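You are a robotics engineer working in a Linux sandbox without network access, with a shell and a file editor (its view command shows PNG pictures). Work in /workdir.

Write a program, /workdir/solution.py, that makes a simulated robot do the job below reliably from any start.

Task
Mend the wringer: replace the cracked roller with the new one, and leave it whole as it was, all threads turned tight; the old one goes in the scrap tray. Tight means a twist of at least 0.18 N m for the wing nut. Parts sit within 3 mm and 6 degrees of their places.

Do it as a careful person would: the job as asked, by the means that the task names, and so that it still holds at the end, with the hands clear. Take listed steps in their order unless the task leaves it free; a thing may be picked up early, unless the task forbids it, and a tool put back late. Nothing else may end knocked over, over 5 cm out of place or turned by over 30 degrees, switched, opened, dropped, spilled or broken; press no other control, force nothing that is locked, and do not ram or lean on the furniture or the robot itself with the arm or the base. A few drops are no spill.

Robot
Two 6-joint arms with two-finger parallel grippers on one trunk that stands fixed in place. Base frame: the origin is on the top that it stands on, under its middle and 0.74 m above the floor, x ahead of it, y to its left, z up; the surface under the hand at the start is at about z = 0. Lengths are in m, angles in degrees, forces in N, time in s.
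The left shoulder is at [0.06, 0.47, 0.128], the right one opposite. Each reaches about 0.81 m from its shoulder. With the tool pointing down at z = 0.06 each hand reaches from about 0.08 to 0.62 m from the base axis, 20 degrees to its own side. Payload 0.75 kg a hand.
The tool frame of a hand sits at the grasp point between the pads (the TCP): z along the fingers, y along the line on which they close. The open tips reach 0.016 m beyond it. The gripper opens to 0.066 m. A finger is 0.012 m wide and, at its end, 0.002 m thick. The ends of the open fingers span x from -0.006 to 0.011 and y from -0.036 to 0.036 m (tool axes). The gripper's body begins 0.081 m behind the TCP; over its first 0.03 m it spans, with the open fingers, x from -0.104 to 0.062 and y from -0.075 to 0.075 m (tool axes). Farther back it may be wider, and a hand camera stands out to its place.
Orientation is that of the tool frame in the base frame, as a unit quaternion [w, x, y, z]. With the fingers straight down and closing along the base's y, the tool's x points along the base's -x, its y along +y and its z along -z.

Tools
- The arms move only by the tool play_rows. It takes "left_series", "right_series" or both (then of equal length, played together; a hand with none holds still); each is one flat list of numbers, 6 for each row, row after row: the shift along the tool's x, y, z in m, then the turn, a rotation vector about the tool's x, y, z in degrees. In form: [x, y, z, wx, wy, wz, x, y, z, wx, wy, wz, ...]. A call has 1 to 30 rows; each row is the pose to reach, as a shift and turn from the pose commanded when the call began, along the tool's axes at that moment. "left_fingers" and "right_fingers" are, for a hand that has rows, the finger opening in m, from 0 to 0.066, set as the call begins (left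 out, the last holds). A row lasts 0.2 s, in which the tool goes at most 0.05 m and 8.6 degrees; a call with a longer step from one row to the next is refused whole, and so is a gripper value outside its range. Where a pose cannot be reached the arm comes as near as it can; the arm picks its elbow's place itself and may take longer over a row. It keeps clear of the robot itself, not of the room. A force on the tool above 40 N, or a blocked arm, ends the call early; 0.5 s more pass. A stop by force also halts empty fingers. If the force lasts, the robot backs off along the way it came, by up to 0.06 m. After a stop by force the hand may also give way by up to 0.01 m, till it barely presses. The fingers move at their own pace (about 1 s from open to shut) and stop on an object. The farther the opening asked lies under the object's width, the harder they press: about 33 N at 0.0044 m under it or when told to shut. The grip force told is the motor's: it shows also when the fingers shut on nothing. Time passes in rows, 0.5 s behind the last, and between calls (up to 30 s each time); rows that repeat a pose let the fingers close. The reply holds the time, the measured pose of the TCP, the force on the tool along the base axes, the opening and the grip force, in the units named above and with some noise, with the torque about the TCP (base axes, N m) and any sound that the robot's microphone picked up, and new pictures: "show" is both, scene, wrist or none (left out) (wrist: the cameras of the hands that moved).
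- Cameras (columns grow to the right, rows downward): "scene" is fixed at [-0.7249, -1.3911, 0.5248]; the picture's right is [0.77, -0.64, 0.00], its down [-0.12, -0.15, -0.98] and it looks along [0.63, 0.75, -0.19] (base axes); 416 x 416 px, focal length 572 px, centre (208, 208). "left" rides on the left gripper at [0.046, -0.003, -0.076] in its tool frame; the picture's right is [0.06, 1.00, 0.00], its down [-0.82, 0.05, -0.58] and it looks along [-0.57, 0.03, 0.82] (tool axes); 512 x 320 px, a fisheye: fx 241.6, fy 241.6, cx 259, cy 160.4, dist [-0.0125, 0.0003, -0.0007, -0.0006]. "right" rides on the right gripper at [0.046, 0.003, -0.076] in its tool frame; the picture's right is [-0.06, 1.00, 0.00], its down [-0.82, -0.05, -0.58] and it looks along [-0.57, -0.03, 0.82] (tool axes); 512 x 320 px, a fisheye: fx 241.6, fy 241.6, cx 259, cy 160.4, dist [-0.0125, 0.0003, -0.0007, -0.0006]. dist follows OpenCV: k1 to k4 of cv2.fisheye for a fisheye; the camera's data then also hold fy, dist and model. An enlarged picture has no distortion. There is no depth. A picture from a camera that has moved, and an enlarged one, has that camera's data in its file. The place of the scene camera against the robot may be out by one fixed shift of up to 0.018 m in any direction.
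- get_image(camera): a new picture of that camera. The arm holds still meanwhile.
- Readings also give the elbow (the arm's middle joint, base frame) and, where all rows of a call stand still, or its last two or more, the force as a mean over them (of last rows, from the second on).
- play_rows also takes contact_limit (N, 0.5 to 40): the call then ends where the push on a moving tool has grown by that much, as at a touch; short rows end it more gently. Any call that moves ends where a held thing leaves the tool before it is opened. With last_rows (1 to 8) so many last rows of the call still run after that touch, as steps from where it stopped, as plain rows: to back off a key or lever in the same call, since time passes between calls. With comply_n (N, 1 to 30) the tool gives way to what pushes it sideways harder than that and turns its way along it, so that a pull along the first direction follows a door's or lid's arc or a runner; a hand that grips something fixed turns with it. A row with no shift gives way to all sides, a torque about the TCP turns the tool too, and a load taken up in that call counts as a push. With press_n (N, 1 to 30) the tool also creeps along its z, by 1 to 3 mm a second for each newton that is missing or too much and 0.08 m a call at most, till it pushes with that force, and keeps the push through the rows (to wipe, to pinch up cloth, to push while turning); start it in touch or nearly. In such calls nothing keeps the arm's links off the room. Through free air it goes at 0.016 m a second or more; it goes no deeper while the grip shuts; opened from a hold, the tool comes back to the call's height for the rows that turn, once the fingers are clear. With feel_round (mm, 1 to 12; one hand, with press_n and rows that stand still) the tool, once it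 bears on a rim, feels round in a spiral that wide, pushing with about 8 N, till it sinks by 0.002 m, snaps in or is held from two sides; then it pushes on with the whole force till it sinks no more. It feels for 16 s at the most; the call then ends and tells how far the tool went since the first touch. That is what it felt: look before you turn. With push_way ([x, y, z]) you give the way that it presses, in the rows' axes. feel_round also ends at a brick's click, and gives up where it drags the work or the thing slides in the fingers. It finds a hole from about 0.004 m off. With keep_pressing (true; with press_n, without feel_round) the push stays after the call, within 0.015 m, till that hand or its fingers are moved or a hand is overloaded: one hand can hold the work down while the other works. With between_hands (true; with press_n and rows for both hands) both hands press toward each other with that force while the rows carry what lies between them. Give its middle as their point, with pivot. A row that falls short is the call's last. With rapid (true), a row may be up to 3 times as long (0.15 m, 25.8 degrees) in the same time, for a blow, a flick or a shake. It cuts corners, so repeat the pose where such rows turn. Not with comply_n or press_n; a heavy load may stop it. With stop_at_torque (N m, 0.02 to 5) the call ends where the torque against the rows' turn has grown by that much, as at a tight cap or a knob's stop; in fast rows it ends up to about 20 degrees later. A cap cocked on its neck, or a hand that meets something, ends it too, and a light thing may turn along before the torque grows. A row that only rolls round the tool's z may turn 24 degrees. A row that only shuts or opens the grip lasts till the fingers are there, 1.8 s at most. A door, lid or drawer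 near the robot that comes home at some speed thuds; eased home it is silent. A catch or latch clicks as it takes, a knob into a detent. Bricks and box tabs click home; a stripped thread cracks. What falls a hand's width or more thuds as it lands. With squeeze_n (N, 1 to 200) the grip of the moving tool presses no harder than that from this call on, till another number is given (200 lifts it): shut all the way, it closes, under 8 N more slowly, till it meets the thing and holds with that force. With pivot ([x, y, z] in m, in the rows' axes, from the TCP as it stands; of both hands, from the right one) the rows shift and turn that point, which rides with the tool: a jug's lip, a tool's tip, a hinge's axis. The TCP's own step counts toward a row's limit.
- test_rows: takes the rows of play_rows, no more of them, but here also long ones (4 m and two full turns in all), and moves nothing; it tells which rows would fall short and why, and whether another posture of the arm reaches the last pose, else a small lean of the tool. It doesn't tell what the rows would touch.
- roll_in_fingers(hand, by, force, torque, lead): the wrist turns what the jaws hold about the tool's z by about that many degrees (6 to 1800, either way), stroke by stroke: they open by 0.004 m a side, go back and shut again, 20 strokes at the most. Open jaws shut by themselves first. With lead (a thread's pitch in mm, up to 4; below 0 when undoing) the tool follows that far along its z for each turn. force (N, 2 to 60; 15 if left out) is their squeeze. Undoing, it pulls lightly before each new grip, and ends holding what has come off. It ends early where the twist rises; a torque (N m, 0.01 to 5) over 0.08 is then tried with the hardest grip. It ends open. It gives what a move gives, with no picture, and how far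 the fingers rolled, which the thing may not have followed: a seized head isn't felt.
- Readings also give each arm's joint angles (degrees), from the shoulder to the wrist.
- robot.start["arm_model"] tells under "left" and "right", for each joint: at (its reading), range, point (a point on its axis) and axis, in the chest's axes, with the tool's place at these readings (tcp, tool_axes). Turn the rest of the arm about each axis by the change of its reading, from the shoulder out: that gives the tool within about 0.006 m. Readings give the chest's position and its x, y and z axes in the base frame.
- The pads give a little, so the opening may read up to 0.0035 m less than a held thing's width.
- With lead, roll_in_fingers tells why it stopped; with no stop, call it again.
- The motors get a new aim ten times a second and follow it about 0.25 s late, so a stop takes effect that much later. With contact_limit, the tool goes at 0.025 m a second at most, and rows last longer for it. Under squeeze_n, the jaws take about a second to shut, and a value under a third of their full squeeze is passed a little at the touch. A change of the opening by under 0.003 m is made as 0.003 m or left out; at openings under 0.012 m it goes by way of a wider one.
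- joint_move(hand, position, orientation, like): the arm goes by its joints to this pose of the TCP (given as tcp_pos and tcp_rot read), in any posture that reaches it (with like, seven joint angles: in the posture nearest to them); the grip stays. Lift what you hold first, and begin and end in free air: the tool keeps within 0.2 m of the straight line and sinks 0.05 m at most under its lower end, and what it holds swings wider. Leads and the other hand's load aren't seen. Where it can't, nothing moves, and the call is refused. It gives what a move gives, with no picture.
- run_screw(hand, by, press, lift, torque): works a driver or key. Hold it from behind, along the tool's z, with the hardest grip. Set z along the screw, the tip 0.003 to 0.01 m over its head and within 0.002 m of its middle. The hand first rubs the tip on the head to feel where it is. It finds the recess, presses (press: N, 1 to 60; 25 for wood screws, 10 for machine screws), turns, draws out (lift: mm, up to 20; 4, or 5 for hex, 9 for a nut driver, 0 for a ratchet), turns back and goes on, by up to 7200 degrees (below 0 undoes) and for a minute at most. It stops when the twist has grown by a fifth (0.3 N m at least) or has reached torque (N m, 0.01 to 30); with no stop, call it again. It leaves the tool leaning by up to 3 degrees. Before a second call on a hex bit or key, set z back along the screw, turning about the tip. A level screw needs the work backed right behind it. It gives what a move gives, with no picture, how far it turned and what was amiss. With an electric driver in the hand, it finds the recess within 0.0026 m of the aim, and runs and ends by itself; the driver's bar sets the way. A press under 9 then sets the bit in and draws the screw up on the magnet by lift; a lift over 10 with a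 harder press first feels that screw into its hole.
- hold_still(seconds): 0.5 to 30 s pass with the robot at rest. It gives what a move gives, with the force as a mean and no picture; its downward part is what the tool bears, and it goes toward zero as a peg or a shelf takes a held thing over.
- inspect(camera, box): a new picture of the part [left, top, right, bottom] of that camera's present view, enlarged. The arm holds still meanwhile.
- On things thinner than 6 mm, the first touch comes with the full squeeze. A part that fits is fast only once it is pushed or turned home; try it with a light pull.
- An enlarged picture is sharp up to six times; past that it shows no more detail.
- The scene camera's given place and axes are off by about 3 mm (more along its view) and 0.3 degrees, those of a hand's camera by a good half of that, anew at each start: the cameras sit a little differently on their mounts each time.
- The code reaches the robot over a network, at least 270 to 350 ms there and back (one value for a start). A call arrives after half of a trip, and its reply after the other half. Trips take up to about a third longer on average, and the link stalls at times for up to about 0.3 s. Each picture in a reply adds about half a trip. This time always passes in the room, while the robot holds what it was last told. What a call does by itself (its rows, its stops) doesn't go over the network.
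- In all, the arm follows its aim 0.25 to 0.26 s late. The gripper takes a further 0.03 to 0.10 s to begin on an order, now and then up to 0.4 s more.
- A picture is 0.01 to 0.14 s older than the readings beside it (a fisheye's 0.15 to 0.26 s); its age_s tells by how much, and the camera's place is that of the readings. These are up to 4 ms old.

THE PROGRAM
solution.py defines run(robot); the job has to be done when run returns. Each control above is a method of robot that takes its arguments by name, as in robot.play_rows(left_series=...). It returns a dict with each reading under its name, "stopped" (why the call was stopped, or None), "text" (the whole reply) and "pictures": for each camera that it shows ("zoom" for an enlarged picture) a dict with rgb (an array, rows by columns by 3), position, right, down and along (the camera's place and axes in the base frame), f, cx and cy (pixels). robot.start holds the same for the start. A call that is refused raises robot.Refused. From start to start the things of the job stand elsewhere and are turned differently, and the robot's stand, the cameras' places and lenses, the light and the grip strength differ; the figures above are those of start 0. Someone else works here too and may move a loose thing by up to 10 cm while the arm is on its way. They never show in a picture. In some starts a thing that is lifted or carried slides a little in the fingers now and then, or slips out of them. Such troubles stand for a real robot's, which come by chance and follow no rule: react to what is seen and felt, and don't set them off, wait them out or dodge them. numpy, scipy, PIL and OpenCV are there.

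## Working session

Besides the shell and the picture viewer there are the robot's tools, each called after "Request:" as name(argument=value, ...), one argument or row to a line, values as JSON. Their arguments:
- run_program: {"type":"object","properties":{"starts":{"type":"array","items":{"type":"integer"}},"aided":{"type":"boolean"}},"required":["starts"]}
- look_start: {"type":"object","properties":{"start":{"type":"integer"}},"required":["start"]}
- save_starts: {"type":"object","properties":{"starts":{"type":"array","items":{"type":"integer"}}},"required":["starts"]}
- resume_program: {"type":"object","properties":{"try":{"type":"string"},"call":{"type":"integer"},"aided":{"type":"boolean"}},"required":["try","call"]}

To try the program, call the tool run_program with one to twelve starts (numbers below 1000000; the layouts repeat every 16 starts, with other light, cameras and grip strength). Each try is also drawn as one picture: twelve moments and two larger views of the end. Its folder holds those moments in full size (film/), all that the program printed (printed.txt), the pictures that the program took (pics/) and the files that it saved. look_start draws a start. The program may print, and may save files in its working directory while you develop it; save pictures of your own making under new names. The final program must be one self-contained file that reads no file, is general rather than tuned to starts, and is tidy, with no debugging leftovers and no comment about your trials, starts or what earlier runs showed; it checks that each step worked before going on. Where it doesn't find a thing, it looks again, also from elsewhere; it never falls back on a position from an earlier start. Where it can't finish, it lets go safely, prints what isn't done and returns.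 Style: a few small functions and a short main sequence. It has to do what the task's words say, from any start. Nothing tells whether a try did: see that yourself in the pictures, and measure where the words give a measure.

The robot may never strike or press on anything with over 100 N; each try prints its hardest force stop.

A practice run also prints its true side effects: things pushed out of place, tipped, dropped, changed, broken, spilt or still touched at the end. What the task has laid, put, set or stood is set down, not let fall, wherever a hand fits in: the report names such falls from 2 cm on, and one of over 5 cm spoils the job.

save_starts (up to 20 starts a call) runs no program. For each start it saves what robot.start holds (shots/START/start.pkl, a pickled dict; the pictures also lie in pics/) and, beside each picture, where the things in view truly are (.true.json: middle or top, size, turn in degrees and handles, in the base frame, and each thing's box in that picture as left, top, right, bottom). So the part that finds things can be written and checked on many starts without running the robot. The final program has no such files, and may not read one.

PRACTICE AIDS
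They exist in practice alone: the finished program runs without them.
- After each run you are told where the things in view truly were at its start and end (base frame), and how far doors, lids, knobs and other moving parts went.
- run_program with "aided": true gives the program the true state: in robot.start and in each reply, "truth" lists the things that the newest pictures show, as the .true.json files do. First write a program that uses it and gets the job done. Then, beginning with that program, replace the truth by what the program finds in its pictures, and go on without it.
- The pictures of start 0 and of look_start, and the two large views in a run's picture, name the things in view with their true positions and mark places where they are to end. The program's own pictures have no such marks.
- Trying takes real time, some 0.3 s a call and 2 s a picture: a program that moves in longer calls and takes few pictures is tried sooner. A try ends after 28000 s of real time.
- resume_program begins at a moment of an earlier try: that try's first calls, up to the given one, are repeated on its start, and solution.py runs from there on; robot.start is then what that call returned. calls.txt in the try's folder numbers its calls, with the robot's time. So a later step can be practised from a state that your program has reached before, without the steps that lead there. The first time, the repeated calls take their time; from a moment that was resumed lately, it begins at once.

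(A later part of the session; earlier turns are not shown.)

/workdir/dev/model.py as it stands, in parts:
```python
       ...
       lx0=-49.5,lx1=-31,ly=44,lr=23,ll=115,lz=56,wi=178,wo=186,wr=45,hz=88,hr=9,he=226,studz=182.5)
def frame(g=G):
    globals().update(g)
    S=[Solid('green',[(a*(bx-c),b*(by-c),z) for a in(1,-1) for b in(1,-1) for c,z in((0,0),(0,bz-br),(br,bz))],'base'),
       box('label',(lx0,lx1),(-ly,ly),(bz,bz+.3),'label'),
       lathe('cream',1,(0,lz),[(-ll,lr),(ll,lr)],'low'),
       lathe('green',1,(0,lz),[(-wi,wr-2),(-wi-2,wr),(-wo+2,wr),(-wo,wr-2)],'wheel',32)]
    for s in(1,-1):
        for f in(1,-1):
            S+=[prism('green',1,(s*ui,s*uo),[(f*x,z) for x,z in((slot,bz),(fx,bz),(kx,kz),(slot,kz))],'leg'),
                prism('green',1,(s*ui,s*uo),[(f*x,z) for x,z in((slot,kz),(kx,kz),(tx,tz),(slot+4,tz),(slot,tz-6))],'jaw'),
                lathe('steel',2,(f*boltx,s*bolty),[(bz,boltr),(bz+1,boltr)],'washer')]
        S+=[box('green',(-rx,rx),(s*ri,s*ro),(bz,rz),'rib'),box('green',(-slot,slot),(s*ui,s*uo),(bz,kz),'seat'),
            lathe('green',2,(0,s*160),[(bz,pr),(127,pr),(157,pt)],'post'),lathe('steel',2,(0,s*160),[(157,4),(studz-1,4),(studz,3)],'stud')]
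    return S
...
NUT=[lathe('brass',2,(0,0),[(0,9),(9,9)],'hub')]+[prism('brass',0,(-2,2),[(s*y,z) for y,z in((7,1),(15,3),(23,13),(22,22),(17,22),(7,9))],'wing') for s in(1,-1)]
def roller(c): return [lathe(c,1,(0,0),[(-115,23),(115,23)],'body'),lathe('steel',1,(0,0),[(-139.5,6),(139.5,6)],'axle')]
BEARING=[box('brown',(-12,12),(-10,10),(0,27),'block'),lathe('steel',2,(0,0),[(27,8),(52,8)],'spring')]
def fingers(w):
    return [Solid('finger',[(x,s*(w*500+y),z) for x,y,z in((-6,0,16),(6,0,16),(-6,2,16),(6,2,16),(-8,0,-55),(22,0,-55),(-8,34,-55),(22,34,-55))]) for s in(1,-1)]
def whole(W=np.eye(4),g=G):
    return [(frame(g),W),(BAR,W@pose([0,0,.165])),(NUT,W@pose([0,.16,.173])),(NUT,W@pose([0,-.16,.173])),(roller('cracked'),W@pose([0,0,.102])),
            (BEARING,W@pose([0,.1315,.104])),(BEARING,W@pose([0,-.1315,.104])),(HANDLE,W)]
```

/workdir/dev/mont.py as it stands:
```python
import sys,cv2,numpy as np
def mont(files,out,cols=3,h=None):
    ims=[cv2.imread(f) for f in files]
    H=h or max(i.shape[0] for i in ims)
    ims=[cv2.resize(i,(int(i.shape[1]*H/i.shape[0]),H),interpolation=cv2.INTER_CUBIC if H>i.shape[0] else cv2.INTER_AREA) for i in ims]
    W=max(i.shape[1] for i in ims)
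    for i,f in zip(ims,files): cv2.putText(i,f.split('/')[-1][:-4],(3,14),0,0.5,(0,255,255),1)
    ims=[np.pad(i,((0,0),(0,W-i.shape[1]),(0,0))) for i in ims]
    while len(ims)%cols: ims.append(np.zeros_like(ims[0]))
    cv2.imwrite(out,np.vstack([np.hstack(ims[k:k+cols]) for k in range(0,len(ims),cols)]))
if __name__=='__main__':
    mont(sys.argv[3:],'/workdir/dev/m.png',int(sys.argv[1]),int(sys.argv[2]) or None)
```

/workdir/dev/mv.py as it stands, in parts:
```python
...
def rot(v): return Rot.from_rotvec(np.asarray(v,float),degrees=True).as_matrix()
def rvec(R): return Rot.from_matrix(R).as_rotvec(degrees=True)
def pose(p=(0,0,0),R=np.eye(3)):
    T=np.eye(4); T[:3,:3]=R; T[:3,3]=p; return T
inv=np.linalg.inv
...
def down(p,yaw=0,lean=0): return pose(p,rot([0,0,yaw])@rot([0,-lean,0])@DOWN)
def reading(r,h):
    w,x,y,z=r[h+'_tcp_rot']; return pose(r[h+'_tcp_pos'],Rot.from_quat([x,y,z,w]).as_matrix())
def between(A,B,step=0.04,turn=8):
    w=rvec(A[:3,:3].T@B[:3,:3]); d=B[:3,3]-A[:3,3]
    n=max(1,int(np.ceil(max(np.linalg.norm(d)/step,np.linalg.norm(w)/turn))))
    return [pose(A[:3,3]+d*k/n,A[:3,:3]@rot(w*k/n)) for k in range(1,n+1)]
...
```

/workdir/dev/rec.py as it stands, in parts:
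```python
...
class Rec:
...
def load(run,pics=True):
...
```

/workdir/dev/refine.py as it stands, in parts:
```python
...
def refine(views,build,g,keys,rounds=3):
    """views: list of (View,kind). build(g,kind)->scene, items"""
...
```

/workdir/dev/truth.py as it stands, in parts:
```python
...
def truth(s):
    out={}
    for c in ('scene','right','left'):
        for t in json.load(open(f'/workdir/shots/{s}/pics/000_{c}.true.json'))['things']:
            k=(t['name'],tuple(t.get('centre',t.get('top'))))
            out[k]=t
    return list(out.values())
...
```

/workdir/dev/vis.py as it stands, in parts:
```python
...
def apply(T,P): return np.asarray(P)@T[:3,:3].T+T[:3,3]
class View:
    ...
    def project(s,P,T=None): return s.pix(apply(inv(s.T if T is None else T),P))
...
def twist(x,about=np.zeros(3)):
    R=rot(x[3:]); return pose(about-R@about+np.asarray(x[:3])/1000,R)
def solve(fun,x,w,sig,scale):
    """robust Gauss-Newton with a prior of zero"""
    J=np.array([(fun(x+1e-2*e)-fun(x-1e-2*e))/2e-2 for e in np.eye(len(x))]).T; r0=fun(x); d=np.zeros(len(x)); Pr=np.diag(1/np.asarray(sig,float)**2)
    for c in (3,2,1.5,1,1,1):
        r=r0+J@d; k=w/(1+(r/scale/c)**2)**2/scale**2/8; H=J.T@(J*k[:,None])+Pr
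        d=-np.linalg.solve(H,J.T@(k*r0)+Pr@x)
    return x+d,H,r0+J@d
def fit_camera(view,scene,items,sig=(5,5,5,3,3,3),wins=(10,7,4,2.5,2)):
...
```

```bash
cd /workdir/dev; python3 - <<'E'
import re
s=open('model.py').read()
a=s.index('G=dict('); b=s.index('def frame')
s=s[:a]+"""G=dict(bx=55,by=175.3,bz=6.6,br=1.5,ui=118,uo=142,fx=46,kx=26,kz=96.5,tx=22,tz=127.5,slot=12.5,rx=20,ri=142.3,ro=156.6,rz=126,pr=11.3,pt=7.6,boltx=40,bolty=95,boltr=7.5,
       lx0=-49.2,lx1=-32.7,ly=45,lr=23.2,ll=113,lz=55.3,wi=179,wo=189.5,wr=45,studz=183.5)
"""+s[b:]
s=s.replace("[(-115,23),(115,23)]","[(-113,23),(113,23)]")
open('model.py','w').write(s)
E
cat > kin.py <<'E'
from vis import *
class Chain:
    def __init__(s,start,h):
        m=start['arm_model'][h]; k=[0,1,3,4,5,6]; s.k=k; C=pose(start['chest position'],np.array(start['chest axes']).T)
        s.at=np.array(m['at'])[k]; s.rng=np.array(m['range'])[k]; s.pt=apply(C,np.array(m['point'])[k]); s.ax=np.array(m['axis'])[k]@C[:3,:3].T
        s.ax/=np.linalg.norm(s.ax,axis=1,keepdims=True); U,_,V=np.linalg.svd(np.array(m['tool_axes']).T); s.T0=C@pose(m['tcp'],U@V)
    def fk(s,q):
        """tool pose and Jacobian (mm/deg at the TCP, deg/deg)"""
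        M=np.eye(4); P=[];A=[]
        for R,p,a in zip(rot(s.ax*(q-s.at)[:,None]),s.pt,s.ax):
            P.append(apply(M,p)); A.append(M[:3,:3]@a); M=M@pose(p-R@p,R)
        T=M@s.T0; A=np.array(A); P=np.array(P)
        s.P=P
        return T,np.vstack([np.cross(A,T[:3,3]-P).T*1000*np.pi/180,A.T])
    def ik(s,T,q):
        for _ in range(40):
            F,J=s.fk(q); e=gap(T,F); W=np.array([1,1,1,4,4,4.])
            if np.abs(e).max()<.05: break
            A=J*W[:,None]; d=np.linalg.solve(A.T@A+.3*np.eye(6),A.T@(e*W)); q=np.clip(q+d*min(1,20/np.abs(d).max()),s.rng[:,0],s.rng[:,1])
        return q,np.abs(e).max()
def gap(A,B): return np.r_[(A[:3,3]-B[:3,3])*1000,rvec(A[:3,:3]@B[:3,:3].T)]
def nudge(T,e): return pose(T[:3,3]+e[:3]/1000,rot(e[3:])@T[:3,:3])
def skew(v): return np.cross(np.eye(3),v)
E
cat > t4.py <<'E'
from model import *
from kin import *
from rec import load
np.set_printoptions(precision=2,suppress=True,linewidth=170)
L=load('004'); sc=whole(pose([.31,-.06,0])); D={'left':[],'right':[]}
for e in L:
    if e['name']=='play_rows': last=e['r']
    if e['name']=='get_image':
        h=e['kw']['camera']; v=View(e['r']['pictures'][h]); T=reading(last,h)
        if last[h+'_grip_width']<.06: continue
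        f=fit_camera(v,sc+[(fingers(last[h+'_grip_width']),T)],range(7),sig=(10,10,10,5,5,5)); Tt=v.T@inv(v.T0)@T
        D[h].append((np.array(last[h+'_joint angles'])[[0,1,3,4,5,6]],T,gap(Tt,T),f))
for h in D:
    ch=Chain(L[0]['r'],h); A=[];b=[]
    print('fk check',np.abs([gap(ch.fk(q)[0],T) for q,T,_,_ in D[h]]).max(0))
    for q,T,e,f in D[h][:-1]:
        F,J=ch.fk(q); R=T[:3,:3]; Z=np.zeros((3,3))
        A.append(np.hstack([J,np.block([[R,Z],[Z,R]]),np.block([[np.eye(3),-skew(T[:3,3]-[.31,-.06,.1])*17.45],[Z,np.eye(3)]])])); b.append(e)
    A=np.array(A);b=np.array(b); W=1/np.array([.4,.4,.4,.15,.15,.15])
    for sig in ([3]*6+[2]*3+[.3]*3+[.01]*6,[3]*6+[2]*3+[.3]*3+[3]*3+[1]*3):
        M=(A*W[:,None]).reshape(-1,18); x=np.linalg.solve(M.T@M+np.diag(1/np.array(sig)**2),M.T@(b*W).ravel()); r=b-A@x
        print(h,x,'\n  rms',r.std(0),'max',np.abs(r).max(0))
E
python3 t4.py
```

```text
fk check [0.65 0.58 0.48 0.12 0.12 0.11]
left [-0.19  0.11  0.18  0.21 -0.1  -0.7   1.43  0.14 -2.83  0.08 -0.13  0.01 -0.    0.   -0.   -0.    0.    0.  ] 
  rms [0.47 0.48 0.84 0.1  0.08 0.13] max [1.31 1.18 1.82 0.23 0.15 0.36]
left [-0.19  0.08 -0.05  0.18 -0.12 -0.8   1.17  0.29 -3.14  0.07 -0.13  0.01 -0.7   1.3  -2.49  0.2   0.17  0.11] 
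  rms [0.41 0.43 0.75 0.1  0.07 0.14] max [0.82 0.78 1.78 0.2  0.12 0.38]
fk check [0.61 0.43 0.53 0.09 0.13 0.12]
right [ 0.18  0.35 -0.1  -0.84  0.1  -1.3  -0.35 -0.81 -1.24  0.18  0.   -0.01  0.    0.   -0.   -0.    0.   -0.  ] 
  rms [0.51 0.36 0.66 0.14 0.15 0.1 ] max [1.24 0.84 1.52 0.34 0.34 0.26]
right [ 0.13 -0.3   0.05 -0.86  0.17 -1.41 -0.07 -0.88 -2.33  0.18 -0.11 -0.01  0.55  0.97 -5.4  -0.42  0.33 -0.07] 
  rms [0.28 0.32 0.6  0.12 0.1  0.1 ] max [0.56 0.54 0.93 0.3  0.32 0.22]
```

```bash
cd /workdir/dev; cat > t5.py <<'E'
from kin import *
from rec import load
np.set_printoptions(precision=2,suppress=True,linewidth=170)
L=load('004',False); h='right'; ch=Chain(L[0]['r'],h); rows=[]
for e in L:
    r=e['r']; kw=e['kw']
    if e['name']=='joint_move' and kw['hand']==h:
        w,x,y,z=kw['orientation']; cmd=pose(kw['position'],Rot.from_quat([x,y,z,w]).as_matrix())
    elif e['name']=='play_rows' and h+'_series' in kw:
        s=kw[h+'_series'][-6:]; cmd=cmd@pose(s[:3],rot(s[3:]))
    else: continue
    q=np.array(r[h+'_joint angles'])[ch.k]; F,J=ch.fk(q); T=reading(r,h)
    dq=np.linalg.solve(J,gap(T,cmd)); tau=(J[:3]/17.453).T@r[h+'_contact_force']+J[3:].T@r[h+'_wrist_torque']
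    # gravity lever of the TCP about each joint
    lev=[np.cross(T[:3,3]-p,[0,0,-1])@a for p,a in zip(ch.P,J[3:].T)]
    rows.append((e['n'],q,dq,tau,lev))
for n,q,dq,tau,lev in rows[:17]+rows[21:]: print(n,dq,tau,r[h+'_grip_width'] if 0 else '',np.array(lev)[1:3])
dq=np.array([r[2] for r in rows]); tau=np.array([r[3] for r in rows]); lev=np.array([r[4] for r in rows])
for j in range(6):
    A=np.c_[tau[:,j],lev[:,j],np.ones(len(dq))]; x=np.linalg.lstsq(A,dq[:,j],rcond=None)[0]; print(j,x,(dq[:,j]-A@x).std(),np.abs(tau[:,j]).max())
print([e['r'].get('right_grip_width') for e in L[45:60]])
E
python3 t5.py | cut -c1-150
```

```text
1 [ 0.15  1.12 -0.04  0.15  0.19  0.43] [ 0.4  -0.15 -1.15  0.23 -0.59  0.07]  [0.29 0.29]
2 [-0.1   0.4  -0.02 -0.17  0.07 -0.24] [-0.2  -0.16 -0.7  -0.15 -0.3  -0.05]  [0.3 0.3]
5 [-0.12  0.42  0.28  0.06 -0.2   0.33] [-0.41 -0.31 -0.84 -0.2  -0.47  0.05]  [0.3 0.3]
8 [ 0.43  0.3   0.81 -0.13 -0.09  0.49] [0.2  0.27 1.28 0.16 0.7  0.04]  [0.31 0.29]
11 [ 0.03  0.15  0.49 -0.11 -0.07  0.2 ] [ 0.08 -0.64 -0.72  0.01 -0.08 -0.05]  [0.35 0.3 ]
14 [-0.03  0.53  0.49 -0.03  0.1  -0.2 ] [-0.24 -0.42  0.51 -0.17  0.55 -0.09]  [0.35 0.3 ]
17 [ 0.05  0.56  0.48 -0.    0.1  -0.18] [-0.04  0.21  1.06 -0.04  0.57 -0.06]  [0.35 0.3 ]
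20 [-0.01  0.51  0.57 -0.03 -0.1   0.28] [-0.09  0.26  0.25  0.02 -0.02  0.04]  [0.35 0.3 ]
23 [ 0.02  0.56  0.51 -0.07 -0.02  0.59] [-0.39  0.38  0.85 -0.12  0.34  0.04]  [0.35 0.3 ]
26 [ 0.08  0.54  0.54 -0.12 -0.05 -0.24] [ 0.   -0.1   0.19 -0.01  0.15 -0.05]  [0.35 0.3 ]
29 [-0.19  0.31  1.33 -0.09 -0.11 -0.51] [-0.14  0.44  1.88 -0.12  1.23 -0.05]  [0.43 0.3 ]
32 [-0.27  1.29  0.37  0.07  0.04 -0.09] [-0.12 -0.07 -1.61 -0.15 -1.14 -0.08]  [0.39 0.29]
35 [ 0.67  1.13 -0.34 -0.05  0.61  0.07] [ 0.24 -0.27 -1.68  0.01 -0.89 -0.08]  [0.28 0.27]
38 [ 0.52  0.53  0.   -0.07  0.54  0.5 ] [ 0.18 -0.31 -1.19  0.09 -0.49  0.05]  [0.23 0.35]
41 [-0.26  0.03  1.03  0.33 -0.01 -0.1 ] [-0.42  0.17  1.34  0.11  0.68 -0.03]  [0.27 0.31]
44 [ 0.42 -0.01  0.95 -0.2   0.03  0.3 ] [ 0.38  0.44  1.67 -0.11  0.62  0.06]  [0.21 0.32]
47 [-0.1  -0.06  1.12  0.17 -0.26 -0.57] [-0.12  0.13  1.23 -0.09  0.51 -0.02]  [0.2  0.29]
57 [-0.11  0.12  0.71 -0.05 -0.03 -0.05] [-0.09 -0.02  0.51 -0.1   0.24 -0.04]  [0.2  0.29]
58 [-0.04 -0.03  0.8  -0.05  0.04  0.02] [-0.02  0.08  0.52 -0.01  0.13 -0.03]  [0.2  0.29]
59 [ 0.03  0.19  0.84 -0.02  0.13  0.1 ] [-0.02  0.09  1.08  0.02  0.48 -0.03]  [0.2  0.29]
60 [ 0.15  0.15  0.94 -0.01  0.18  0.22] [-0.05  0.52  1.44  0.    0.45  0.03]  [0.2  0.29]
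61 [ 0.43 -0.    1.12 -0.    0.15  0.51] [-0.02  0.2   1.34  0.09  0.62  0.07]  [0.2  0.29]
62 [ 0.35  0.2   0.94 -0.    0.13  0.43] [-0.01  0.37  1.29  0.09  0.45  0.04]  [0.2  0.29]
63 [ 0.28  0.35  0.8  -0.02  0.01  0.24] [0.02 0.37 0.89 0.08 0.23 0.05]  [0.2  0.29]
64 [ 0.11  0.71  0.48 -0.02 -0.04  0.07] [ 0.04  0.21 -0.45  0.06 -0.5  -0.05]  [0.2  0.29]
65 [-0.16  0.63  0.08 -0.06 -0.02 -0.21] [-0.02 -0.01 -1.08 -0.02 -0.68 -0.05]  [0.2  0.29]
66 [-0.16  0.69 -0.03 -0.05  0.27 -0.21] [ 0.   -0.12 -1.18  0.04 -0.41  0.01]  [0.2  0.29]
67 [-0.2   0.64  0.02 -0.05  0.26 -0.25] [ 0.09  0.08 -1.04  0.07 -0.53 -0.04]  [0.2  0.29]
68 [-0.13  0.56  0.04 -0.04  0.32 -0.07] [-0.25 -0.1  -1.42 -0.24 -0.61 -0.07]  [0.2  0.29]
69 [-0.19  0.62 -0.04 -0.04  0.34 -0.01] [-0.07 -0.17 -1.03 -0.11 -0.38 -0.06]  [0.2  0.29]
70 [-0.18  0.44  0.51 -0.04 -0.03  0.  ] [-0.05 -0.07 -0.6  -0.08 -0.34 -0.04]  [0.2  0.29]
71 [-0.1   0.38  0.92 -0.13 -0.02  0.07] [-0.19  0.43  0.59 -0.13 -0.12  0.02]  [0.2  0.29]
72 [-0.07  0.24  0.95 -0.13  0.08  0.09] [0.01 0.29 1.17 0.06 0.32 0.01]  [0.2  0.29]
73 [-0.04  0.05  1.11 -0.15 -0.11  0.11] [ 0.    0.05  1.38 -0.05  0.59 -0.11]  [0.19 0.29]
0 [0.76 0.   0.04] 0.19124611364832136 0.4186426904162916
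1 [-0.37  1.54  0.03] 0.28322382298836196 0.6403951476178562
2 [ 0.35 -1.6   0.97] 0.1688016031760156 1.8792916178985175
3 [ 0.09  2.91 -0.02] 0.09204914362857537 0.24130557294189167
4 [-0.13  4.76  0.08] 0.14705176043033297 1.2281178578097776
5 [  3.84 142.36   0.1 ] 0.21391136550969006 0.11053689284571198
[None, None, 0.066, 0.066, None, 0.04, None, 0.02, None, 0.0, None, None, 0.066, 0.066, 0.066]
```

```bash
cd /workdir/dev; cat > hand.py <<'E'
from model import *
from kin import *
def block(*M):
    from scipy.linalg import block_diag
    return block_diag(*M)
class Hand:
    def __init__(s,robot,name):
        s.robot=robot; s.name=name; s.chain=Chain(robot.start,name); s.r=robot.start; s.cmd=s.read
        s.x=np.zeros(24); s.P=np.diag(np.array([1]*3+[3]*3+[2]*3+[.3]*3+[3,3,2,.3,.3,1]+[.5]*3+[.2]*3,float)**2)
        s.sag=np.array([0,0,0,0,0,0.]); s.lag=np.array([.27,.42,.52,.1,.1,.3]); s.S=np.array([np.diag([.5,l*.35])**2 for l in s.lag])
        s.mount=inv(s.read)@View(robot.start['pictures'][name]).T; s.home=np.array([.3,0,.1])
    @property
    def read(s): return reading(s.r,s.name)
    @property
    def q(s): return np.array(s.r[s.name+'_joint angles'])[s.chain.k]
    @property
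    def width(s): return s.r[s.name+'_grip_width']
    @property
    def force(s): return np.array(s.r[s.name+'_contact_force'])
    @property
    def torque(s): return np.array(s.r[s.name+'_wrist_torque'])
    def terms(s,T,J,camera=False):
        R=T[:3,:3]*camera; base=np.eye(6); base[:3,3:]=-skew(T[:3,3]-s.home)*17.45
        return np.hstack([J,block(R,R),base,np.eye(6)])
    def true(s,T,J): return nudge(T,s.terms(T,J)@s.x)
    @property
    def tool(s): return s.true(s.read,s.chain.fk(s.q)[1])
    @property
    def lens(s): return twist(s.x[6:12])@s.mount
    def aim(s,T,q):
        """reading and joints that put the true tool at T"""
        R=T
        for _ in range(3):
            q,miss=s.chain.ik(R,q); J=s.chain.fk(q)[1]; R=nudge(R,gap(T,s.true(R,J)))
        return R,q,J,miss
    def rows(s,cmds):
        D=[inv(s.cmd)@T for T in cmds]
        return [float(v) for d in D for v in np.r_[d[:3,3],rvec(d[:3,:3])]]
    def play(s,cmds,fingers=None,**kw):
        for i in range(0,len(cmds),30):
            part=cmds[i:i+30]; a={s.name+'_series':s.rows(part),**kw}
            if fingers is not None: a[s.name+'_fingers']=float(fingers)
            s.r=s.robot.play_rows(**a); s.cmd=part[-1]
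            if s.r['stopped']:
                print('STOP',s.name,s.r['stopped']); s.resync(); return False
        return True
    def resync(s):
        s.cmd=nudge(s.read,-s.chain.fk(s.q)[1]@s.sag); s.S[:,0,0]+=.5**2
    def plan(s,path):
        q=s.q; _,J=s.chain.fk(q); q=s.aim(s.tool,q)[1]; cmds=[]; way=np.zeros(6); q0=q
        for T in path:
            R,q1,J,miss=s.aim(T,q)
            if miss>1: raise RuntimeError(f'{s.name} hand out of reach {T[:3,3]} {miss}')
            way=np.where(np.abs(q1-q0)>.03,np.sign(q1-q0),way); q0=np.where(np.abs(q1-q0)>.03,q1,q0); q=q1
            cmds.append(nudge(R,J@(s.lag*way-s.sag)))
        return cmds,way,R,J,q
    def move(s,T,step=.035,turn=7,learn=True,via=(),**kw):
        path=[]; A=s.tool; before=s.q; p0=A[:3,3]
        for B in list(via)+[T]: path+=between(A,B,step,turn); A=B
        cmds,way,R,J,q=s.plan(path)
        ok=s.play(cmds+[cmds[-1]]*2+[nudge(R,-J@s.sag)],**kw)
        d=np.linalg.norm(T[:3,3]-p0); s.x[18:]*=np.exp(-d/.15); s.P[18:,18:]+=np.diag(np.array([.5]*3+[.15]*3)**2)*min(1,d/.1+.05)
        s.S[:,0,0]+=(np.abs(q-before)[1:3].max()*.01+.02)**2
        if ok and learn:
            e=np.linalg.solve(J.T@J+np.eye(6)*1e-2,J.T@gap(s.read,R))
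            for j in np.nonzero(way)[0]:
                h=np.array([1,-way[j]]); K=s.S[j]@h/(h@s.S[j]@h+.05**2)
                s.sag[j]+=K[0]*e[j]; s.lag[j]=max(0,s.lag[j]+K[1]*e[j]); s.S[j]-=np.outer(K,h@s.S[j])
        return ok
    def settle(s,T,tol=.5,n=4,**kw):
        for i in range(n):
            e=gap(s.tool,T)
            if np.abs(e[:3]).max()<tol and np.abs(e[3:]).max()<tol: break
            s.move(T,**kw)
        return gap(s.tool,T)
    def grip(s,w,n=1,**kw): return s.play([s.cmd]*n,fingers=w,**kw)
    def look(s,box=None):
        pic=s.robot.get_image(camera=s.name)['pictures'][s.name] if box is None else s.robot.inspect(camera=s.name,box=box)['pictures']['zoom']
        v=View(pic); T=v.T0@inv(s.mount); v.J=s.chain.fk(s.q)[1]; v.read=T; v.tool=s.true(T,v.J); v.T=v.tool@s.lens
        return v
    def fix(s,scene,items,v=None):
        v=v or s.look(); A=s.terms(v.read,v.J,True); C=A@s.P@A.T; sig=np.sqrt(np.diag(C))*2+[1,1,1,.3,.3,.3]
        wide=np.linalg.norm(sig[3:])>3
        T0=v.T.copy(); f=fit_camera(v,scene+[(fingers(s.width),v.tool)],items,sig,(16,12,8,6,4,2.5,2) if wide else (6,4,2.5,2))
        e=gap(v.T@inv(T0)@v.tool,v.tool); R=np.linalg.inv(f['H'])+np.diag(np.array([.2]*3+[.07]*3)**2)
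        K=s.P@A.T@np.linalg.inv(C+R); s.x=s.x+K@e; s.P=s.P-K@A@s.P
        v.tool=s.true(v.read,v.J); v.T=v.tool@s.lens
        print(s.name,'fix',e,'%.2f %d %.2f'%(f['good'],f['n'],f['med']))
        return v
E
cat > ../solution.py <<'E'
import sys; sys.path.insert(0,'/workdir/dev')
from rec import Rec
from hand import *
np.set_printoptions(precision=2,suppress=True,linewidth=160)
def scene_zoom(robot,X,name,half=36):
    v=View(robot.start['pictures']['scene']); u=np.round(v.project(np.array(X))).astype(int)
    r=robot.inspect(camera='scene', box=[int(u[0]-half),int(u[1]-half),int(u[0]+half),int(u[1]+half)])
    cv2.imwrite(name+'.png', r['pictures']['zoom']['rgb'][..., ::-1])
def run(robot):
    robot=Rec(robot)
    c=np.array([t for t in robot.start['truth'] if t['name']=='pressure bar'][0]['centre']); c[2]=0
    sc=whole(pose(c)); h=Hand(robot,'left'); s=1
    for p,yaw in (([-.06,.16,.28],0),([0,.16,.23],0),([0,.16,.23],90),([0,.16,.23],180),([0,.16,.21],90)):
        T=down(c+np.array(p)*[1,s,1],-s*yaw); h.move(T); print('moved',gap(h.tool,T)); h.fix(sc,range(7))
        for i in range(2): h.move(T); print('  again',gap(h.tool,T),h.sag,h.lag)
        if yaw!=180: scene_zoom(robot,T[:3,3]+[0,0,.0],'z_f%d_%d'%(yaw,p[2]*100))
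    print(h.x)
    h.look([156,30,356,230])
    T=down(c+[0,s*.16,.173+.016+.003],-s*90); h.move(T,step=.01); print(h.settle(T)); h.fix(sc,range(7)); print(h.settle(T))
    h.grip(0); print('grip',h.width,gap(h.tool,T),h.force,h.torque,h.r['left_grasp_force']); scene_zoom(robot,T[:3,3],'z_g'); h.look([206,60,326,180]); h.look()
    C=h.cmd
    for a in (2,4,6,8,12,16,24,45):
        h.play([C@pose(R=rot([0,0,-a]))]*2); print(a,gap(h.tool,T),h.force,h.torque,h.width)
    h.look([206,60,326,180]); scene_zoom(robot,T[:3,3],'z_g2')
E
```

```text
(no output)
```

Request:
run_program(
  starts=[8],
  aided=true,
)

```text
start 8: the program ran to its end; ended at 57 s after 42 calls; force stops 0; side effects: wr nut0 is still touched; picture: runs/005_start8/film.png
truly, at the start (base frame, m): new roller middle [0.224, 0.183, 0.031], turned -129.0 degrees; pressure bar middle [0.31, -0.06, 0.165], turned -90.0 degrees; sprung bearing middle [0.31, 0.071, 0.13], turned -90.0 degrees; sprung bearing middle [0.31, -0.192, 0.13], turned -90.0 degrees; wing nut middle [0.31, 0.1, 0.184], turned -90.0 degrees; wing nut middle [0.31, -0.22, 0.184], turned -90.0 degrees; cracked roller middle [0.31, -0.06, 0.102], turned -90.0 degrees; scrap top [0.36, -0.39, 0.004], turned -90.0 degrees; wringer handwheel middle [0.31, -0.09, 0.057], turned to 0.0 degrees (shut 0.0, open 360.0); roller cradle middle [0.263, 0.212, 0.021], turned -5.0 degrees; scrap tray middle [0.36, -0.39, 0.015], turned -90.0 degrees; wringer leaflet middle [0.576, -0.046, 0.133], turned -96.0 degrees
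truly, at the end (base frame, m): new roller middle [0.224, 0.183, 0.031], turned -129.0 degrees; pressure bar middle [0.31, -0.06, 0.165], turned -90.0 degrees; sprung bearing middle [0.31, 0.071, 0.13], turned -90.0 degrees; sprung bearing middle [0.31, -0.192, 0.13], turned -90.0 degrees; wing nut middle [0.31, 0.1, 0.184], turned -46.0 degrees; wing nut middle [0.31, -0.22, 0.184], turned -90.0 degrees; cracked roller middle [0.31, -0.06, 0.102], turned -90.0 degrees; scrap top [0.36, -0.39, 0.004], turned -90.0 degrees; roller cradle middle [0.263, 0.212, 0.021], turned -5.0 degrees; wringer handwheel middle [0.31, -0.09, 0.057], turned to 0.0 degrees (shut 0.0, open 360.0); wringer leaflet middle [0.576, -0.046, 0.133], turned -96.0 degrees; scrap tray middle [0.36, -0.39, 0.015], turned -90.0 degrees
truly, parts that move: wringer handwheel turns from 0 (shut) to 360 (open) degrees: 0 at the start, 0 to 0 on the way, 0 at the end
9]
  again [-0.44  0.8  -0.74 -0.1   0.15 -0.37] [ 0.02  0.18  0.38 -0.01 -0.32 -0.01] [0.27 0.59 0.12 0.04 0.   0.12]
moved [ 1.25  0.4   2.63 -0.18  0.21  0.4 ]
left fix [ 0.51  1.25 -0.75 -0.1   0.03 -0.04] 0.83 458 0.21
  again [ 0.15 -0.36  1.8  -0.48  0.02  0.03] [-0.18  0.25 -0.09  0.31 -0.03  0.06] [0.19 0.58 0.17 0.08 0.02 0.14]
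  again [-0.87  0.05  0.18  0.22 -0.07  0.04] [-0.13  0.25 -0.11  0.24  0.04  0.12] [0.16 0.58 0.17 0.07 0.   0.12]
moved [-0.57  0.15  0.16  0.1  -0.06 -0.07]
left fix [ 1.17 -1.05 -1.77 -0.48 -0.01  0.03] 0.80 592 0.32
  again [-0.21  0.04 -0.02  0.06  0.03  0.02] [-0.1   0.25 -0.09  0.2   0.08  0.12] [0.18 0.58 0.16 0.09 0.   0.12]
  again [-0.21  0.04 -0.01  0.06  0.03  0.02] [-0.1   0.25 -0.09  0.2   0.11  0.14] [0.18 0.58 0.16 0.09 0.   0.12]
moved [ 0.79  0.05 -0.04 -0.07 -0.24  0.06]
left fix [-0.15  0.03  0.48 -0.05  0.17 -0.04] 0.79 478 0.24
  again [ 0.55 -0.49 -0.93 -0.08 -0.17 -0.17] [-0.09  0.22  0.    0.1  -0.08  0.15] [0.18 0.57 0.18 0.1  0.03 0.13]
  again [ 0.05 -0.3  -1.22  0.03  0.05 -0.18] [-0.09  0.22  0.04  0.11 -0.12  0.07] [0.18 0.57 0.19 0.09 0.04 0.15]
moved [ 0.12 -0.24  0.97 -0.04 -0.13 -0.22]
left fix [-0.2  -0.1  -0.63  0.02 -0.06  0.08] 0.80 554 0.33
  again [-0.5   0.39  0.22  0.03  0.09 -0.17] [-0.08  0.17 -0.02  0.14 -0.05 -0.11] [0.18 0.58 0.2  0.09 0.03 0.16]
  again [ 0.32  0.19 -0.82  0.21 -0.06  0.16] [-0.08  0.21 -0.02  0.07 -0.04 -0.04] [0.18 0.57 0.2  0.08 0.04 0.15]
[-0.84 -0.65 -0.02  4.05 -0.81 -0.65 -0.18  1.74 -0.06 -0.19 -0.11  0.01 -0.26  1.88  0.06 -0.11  0.08  0.22 -0.18  0.16 -0.34 -0.01 -0.02  0.06]
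[-0.46 -0.02 -0.25  0.12  0.19  0.07]
left fix [ 0.15 -0.31 -0.12  0.03  0.01  0.04] 0.82 511 0.29
[-0.35 -0.23 -0.14  0.13  0.19  0.09]
grip 0.0168 [0.47 0.66 0.03 0.21 0.11 0.26] [-0.9  1.6  1.4] [-0.04 -0.14  0.02] 28.8
2 [ 0.46  0.67 -0.07  0.23  0.15  1.39] [0.2 0.  0.5] [-0.11  0.06 -0.13] 0.0168
4 [ 0.36  0.66 -0.08  0.21 -0.03  3.67] [ 2.1 -1.7  1.4] [-0.07  0.08 -0.13] 0.0168
6 [0.36 0.56 0.02 0.25 0.02 5.3 ] [ 0.   0.2 -0.7] [ 0.02 -0.11 -0.11] 0.0168
8 [ 0.26  0.67 -0.07  0.24  0.02  7.97] [ 2.2 -3.1  3.7] [ 0.08  0.29 -0.13] 0.0168
12 [ 0.16  0.67 -0.07  0.33 -0.04 11.71] [ 2.9 -2.3  2.7] [ 0.05  0.25 -0.08] 0.0168
16 [ 0.16  0.57  0.03  0.21 -0.   15.96] [ 2.5 -2.5  2.4] [ 0.06  0.26 -0.1 ] 0.0168
24 [-0.05  0.48  0.03  0.27  0.04 23.53] [0.5 0.2 0.4] [-0.11  0.08 -0.12] 0.0168
45 [-0.55  0.27  0.03  0.2  -0.06 44.45] [ 2.2 -2.3  2.5] [ 0.    0.17 -0.09] 0.0168
```

```bash
cd /workdir; head -7 runs/005*/printed.txt; python3 dev/mont.py 4 480 runs/005*/z_f0_23.png runs/005*/z_f90_2[13].png runs/005*/z_g*.png $(ls runs/005*/pics/*zoom.png | sed -n '5p;7p;8p')
```

```text
moved [-0.1  -1.4  -5.3   0.46  0.23  0.  ]
left fix [-7.05 -0.98  5.64 -3.    2.73 -0.48] 0.72 548 0.23
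  again [ 0.77  0.77  3.82 -0.31 -0.31  0.28] [ 0.05  0.27  0.2  -0.08 -0.22  0.19] [0.27 0.53 0.25 0.07 0.04 0.29]
  again [-0.44  0.8  -0.74 -0.1   0.15 -0.37] [ 0.02  0.18  0.38 -0.01 -0.32 -0.01] [0.27 0.59 0.12 0.04 0.   0.12]
moved [ 1.25  0.4   2.63 -0.18  0.21  0.4 ]
left fix [ 0.51  1.25 -0.75 -0.1   0.03 -0.04] 0.83 458 0.21
  again [ 0.15 -0.36  1.8  -0.48  0.02  0.03] [-0.18  0.25 -0.09  0.31 -0.03  0.06] [0.19 0.58 0.17 0.08 0.02 0.14]
```

View /workdir/dev/m.png

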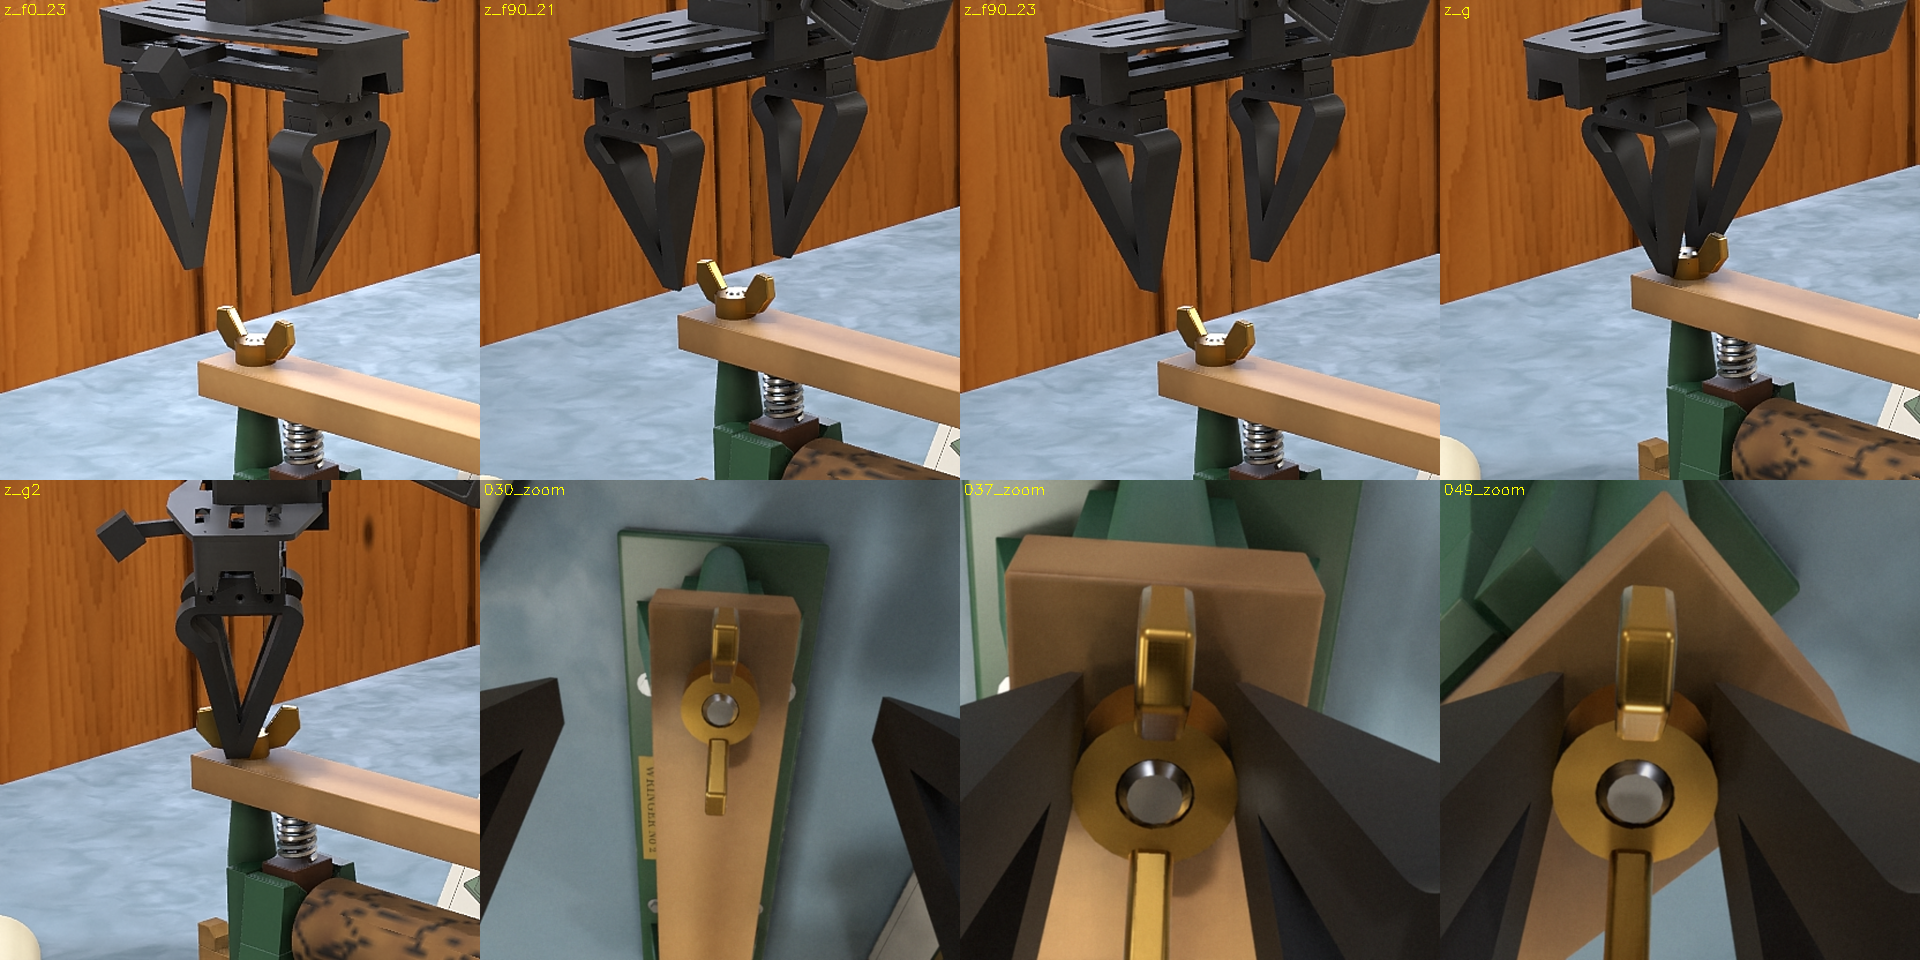

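```bash
cd /workdir/dev; cat >> rec.py <<'E'
class _P(pickle.Pickler):
    def persistent_id(s,o): return 'robot' if isinstance(o,Rec) else None
def checkpoint(robot,name,state):
    with open(f'ck_{name}.pkl','wb') as f: _P(f).dump((robot.n,state))
    print(f'== checkpoint {name} at call {robot.n}',flush=True)
def restore(robot,run,name):
    import glob
    class U(pickle.Unpickler):
        def persistent_load(s,p): return robot
    d=sorted(glob.glob(f'/workdir/runs/{run}*'))[-1]
    robot.n,state=U(open(f'{d}/ck_{name}.pkl','rb')).load(); return state
def scene_zoom(robot,pic,X,name,half=36):
    d=np.array(X)-pic['position']; z=d@pic['along']; u=np.round([pic['cx']+pic['f']*(d@pic['right'])/z, pic['cy']+pic['f']*(d@pic['down'])/z])
    r=robot.inspect(camera='scene', box=[int(u[0]-half),int(u[1]-half),int(u[0]+half),int(u[1]+half)])
    cv2.imwrite(name+'.png', r['pictures']['zoom']['rgb'][..., ::-1])
E
cat > ../solution.py <<'E'
import sys; sys.path.insert(0,'/workdir/dev')
from rec import *
from hand import *
np.set_printoptions(precision=2,suppress=True,linewidth=160)
def run(robot):
    robot=Rec(robot); cam=robot.start['pictures']['scene']
    c=np.array([t for t in robot.start['truth'] if t['name']=='pressure bar'][0]['centre']); c[2]=0
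    sc=whole(pose(c)); h=Hand(robot,'left'); s=1
    for p,yaw in (([-.06,.16,.28],0),([0,.16,.23],0),([0,.16,.23],180),([0,.16,.21],180)):
        T=down(c+np.array(p)*[1,s,1],-s*yaw); h.move(T); h.fix(sc,range(7))
    z=.173+.016+.002
    T=down(c+[0,s*.16,.21],-90); h.move(T)
    checkpoint(robot,'a',(h,c,cam))
    for k in range(16):
        T=down(c+[0,s*.16,z],-90); h.move(T,step=.01); h.settle(T,n=1); h.grip(0); C=h.cmd; e0=gap(h.tool,T)
        h.play([C@pose(R=rot([0,0,-a])) for a in np.linspace(20,180,9)]); e1=gap(h.tool,T); tq=h.torque[2]; C=h.cmd
        h.play([nudge(C,np.array([0,0,8.,0,0,0]))]*2); e2=gap(h.tool,T); F=h.force
        t=[t for t in h.look([206,60,326,180]) and robot.get_image(camera='left')['truth'] if t['name']=='wing nut' and t['centre'][1]>c[1]]
        print(k,'w',h.width,e0[:3],e1[:3],e2[:3],'tq',tq,F,t[0]['foot_top_z'],t[0]['yaw'])
        if e2[2]-e1[2]>4.5: break
        h.play([C]); h.grip(.06); z=t[0]['foot_top_z'][0]+.018
        h.play([C@pose(R=rot([0,0,a])) for a in np.linspace(22.5,180,8)])
        checkpoint(robot,f'k{k}',(h,c,cam,z))
    scene_zoom(robot,cam,T[:3,3],'z_off')
    checkpoint(robot,'off',(h,c,cam))
    h.move(nudge(h.tool,np.array([0,0,15.,0,0,0]))); scene_zoom(robot,cam,T[:3,3],'z_off2');h.look([206,60,326,180])
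E
```

```text
(no output)
```

Request:
run_program(
  starts=[8],
  aided=true,
)

```text
start 8: the program crashed; ended at 5 s after 4 calls; force stops 0; side effects: none; picture: runs/006_start8/film.png
truly, at the start (base frame, m): new roller middle [0.224, 0.183, 0.031], turned -129.0 degrees; pressure bar middle [0.31, -0.06, 0.165], turned -90.0 degrees; sprung bearing middle [0.31, 0.071, 0.13], turned -90.0 degrees; sprung bearing middle [0.31, -0.192, 0.13], turned -90.0 degrees; wing nut middle [0.31, 0.1, 0.184], turned -90.0 degrees; wing nut middle [0.31, -0.22, 0.184], turned -90.0 degrees; cracked roller middle [0.31, -0.06, 0.102], turned -90.0 degrees; scrap top [0.36, -0.39, 0.004], turned -90.0 degrees; wringer handwheel middle [0.31, -0.09, 0.057], turned to 0.0 degrees (shut 0.0, open 360.0); roller cradle middle [0.263, 0.212, 0.021], turned -5.0 degrees; scrap tray middle [0.36, -0.39, 0.015], turned -90.0 degrees; wringer leaflet middle [0.576, -0.046, 0.133], turned -96.0 degrees
truly, at the end (base frame, m): new roller middle [0.224, 0.183, 0.031], turned -129.0 degrees; pressure bar middle [0.31, -0.06, 0.165], turned -90.0 degrees; sprung bearing middle [0.31, 0.071, 0.13], turned -90.0 degrees; sprung bearing middle [0.31, -0.192, 0.13], turned -90.0 degrees; wing nut middle [0.31, 0.1, 0.184], turned -90.0 degrees; wing nut middle [0.31, -0.22, 0.184], turned -90.0 degrees; cracked roller middle [0.31, -0.06, 0.102], turned -90.0 degrees; scrap top [0.36, -0.39, 0.004], turned -90.0 degrees; roller cradle middle [0.263, 0.212, 0.021], turned -5.0 degrees; wringer handwheel middle [0.31, -0.09, 0.057], turned to 0.0 degrees (shut 0.0, open 360.0); wringer leaflet middle [0.576, -0.046, 0.133], turned -96.0 degrees;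 scrap tray middle [0.36, -0.39, 0.015], turned -90.0 degrees
truly, parts that move: wringer handwheel turns from 0 (shut) to 360 (open) degrees: 0 at the start, 0 to 0 on the way, 0 at the end
left fix [-6.96 -0.9   5.51 -3.01  2.75 -0.49] 0.72 546 0.21
left fix [ 0.47  1.23 -0.4  -0.05  0.01 -0.04] 0.82 457 0.21
Traceback (most recent call last):
  File "solution.py", line 10, in run
    T=down(c+np.array(p)*[1,s,1],-s*yaw); h.move(T); h.fix(sc,range(7))
                                          ~~~~~~^^^
  File "/workdir/dev/hand.py", line 60, in move
    cmds,way,R,J,q=s.plan(path)
                   ~~~~~~^^^^^^
  File "/workdir/dev/hand.py", line 53, in plan
    if miss>1: raise RuntimeError(f'{s.name} hand out of reach {T[:3,3]} {miss}')
               ^^^^^^^^^^^^^^^^^^^^^^^^^^^^^^^^^^^^^^^^^^^^^^^^^^^^^^^^^^^^^^^^^^
RuntimeError: left hand out of reach [0.31 0.1  0.23] 6.001317318263509
```

```bash
cd /workdir/dev; python3 - <<'E'
s=open('hand.py').read()
s=s.replace("path+=between(A,B,step,turn); A=B","path+=s.between(A,B,step,turn); A=B")
s=s.replace("    def plan(s,path):","""    def bearing(s,T):
        d=T[:3,3]-s.chain.pt[0]; az=np.degrees(np.arctan2(d[1],d[0]))
        return az+(np.degrees(np.arctan2(-T[0,1],T[1,1]))-az+180)%360-180
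    def between(s,A,B,step,turn):
        yaw=np.array([0,0,s.bearing(B)-s.bearing(A)]); w=rvec(rot(-yaw)@B[:3,:3]@A[:3,:3].T); d=B[:3,3]-A[:3,3]
        n=max(1,int(np.ceil(max(np.linalg.norm(d)/step,np.linalg.norm(w+yaw)/turn))))
        return [pose(A[:3,3]+d*t,rot(yaw*t)@rot(w*t)@A[:3,:3]) for t in np.arange(1,n+1)/n]
    def plan(s,path):""")
open('hand.py','w').write(s)
E
```

```text
(no output)
```

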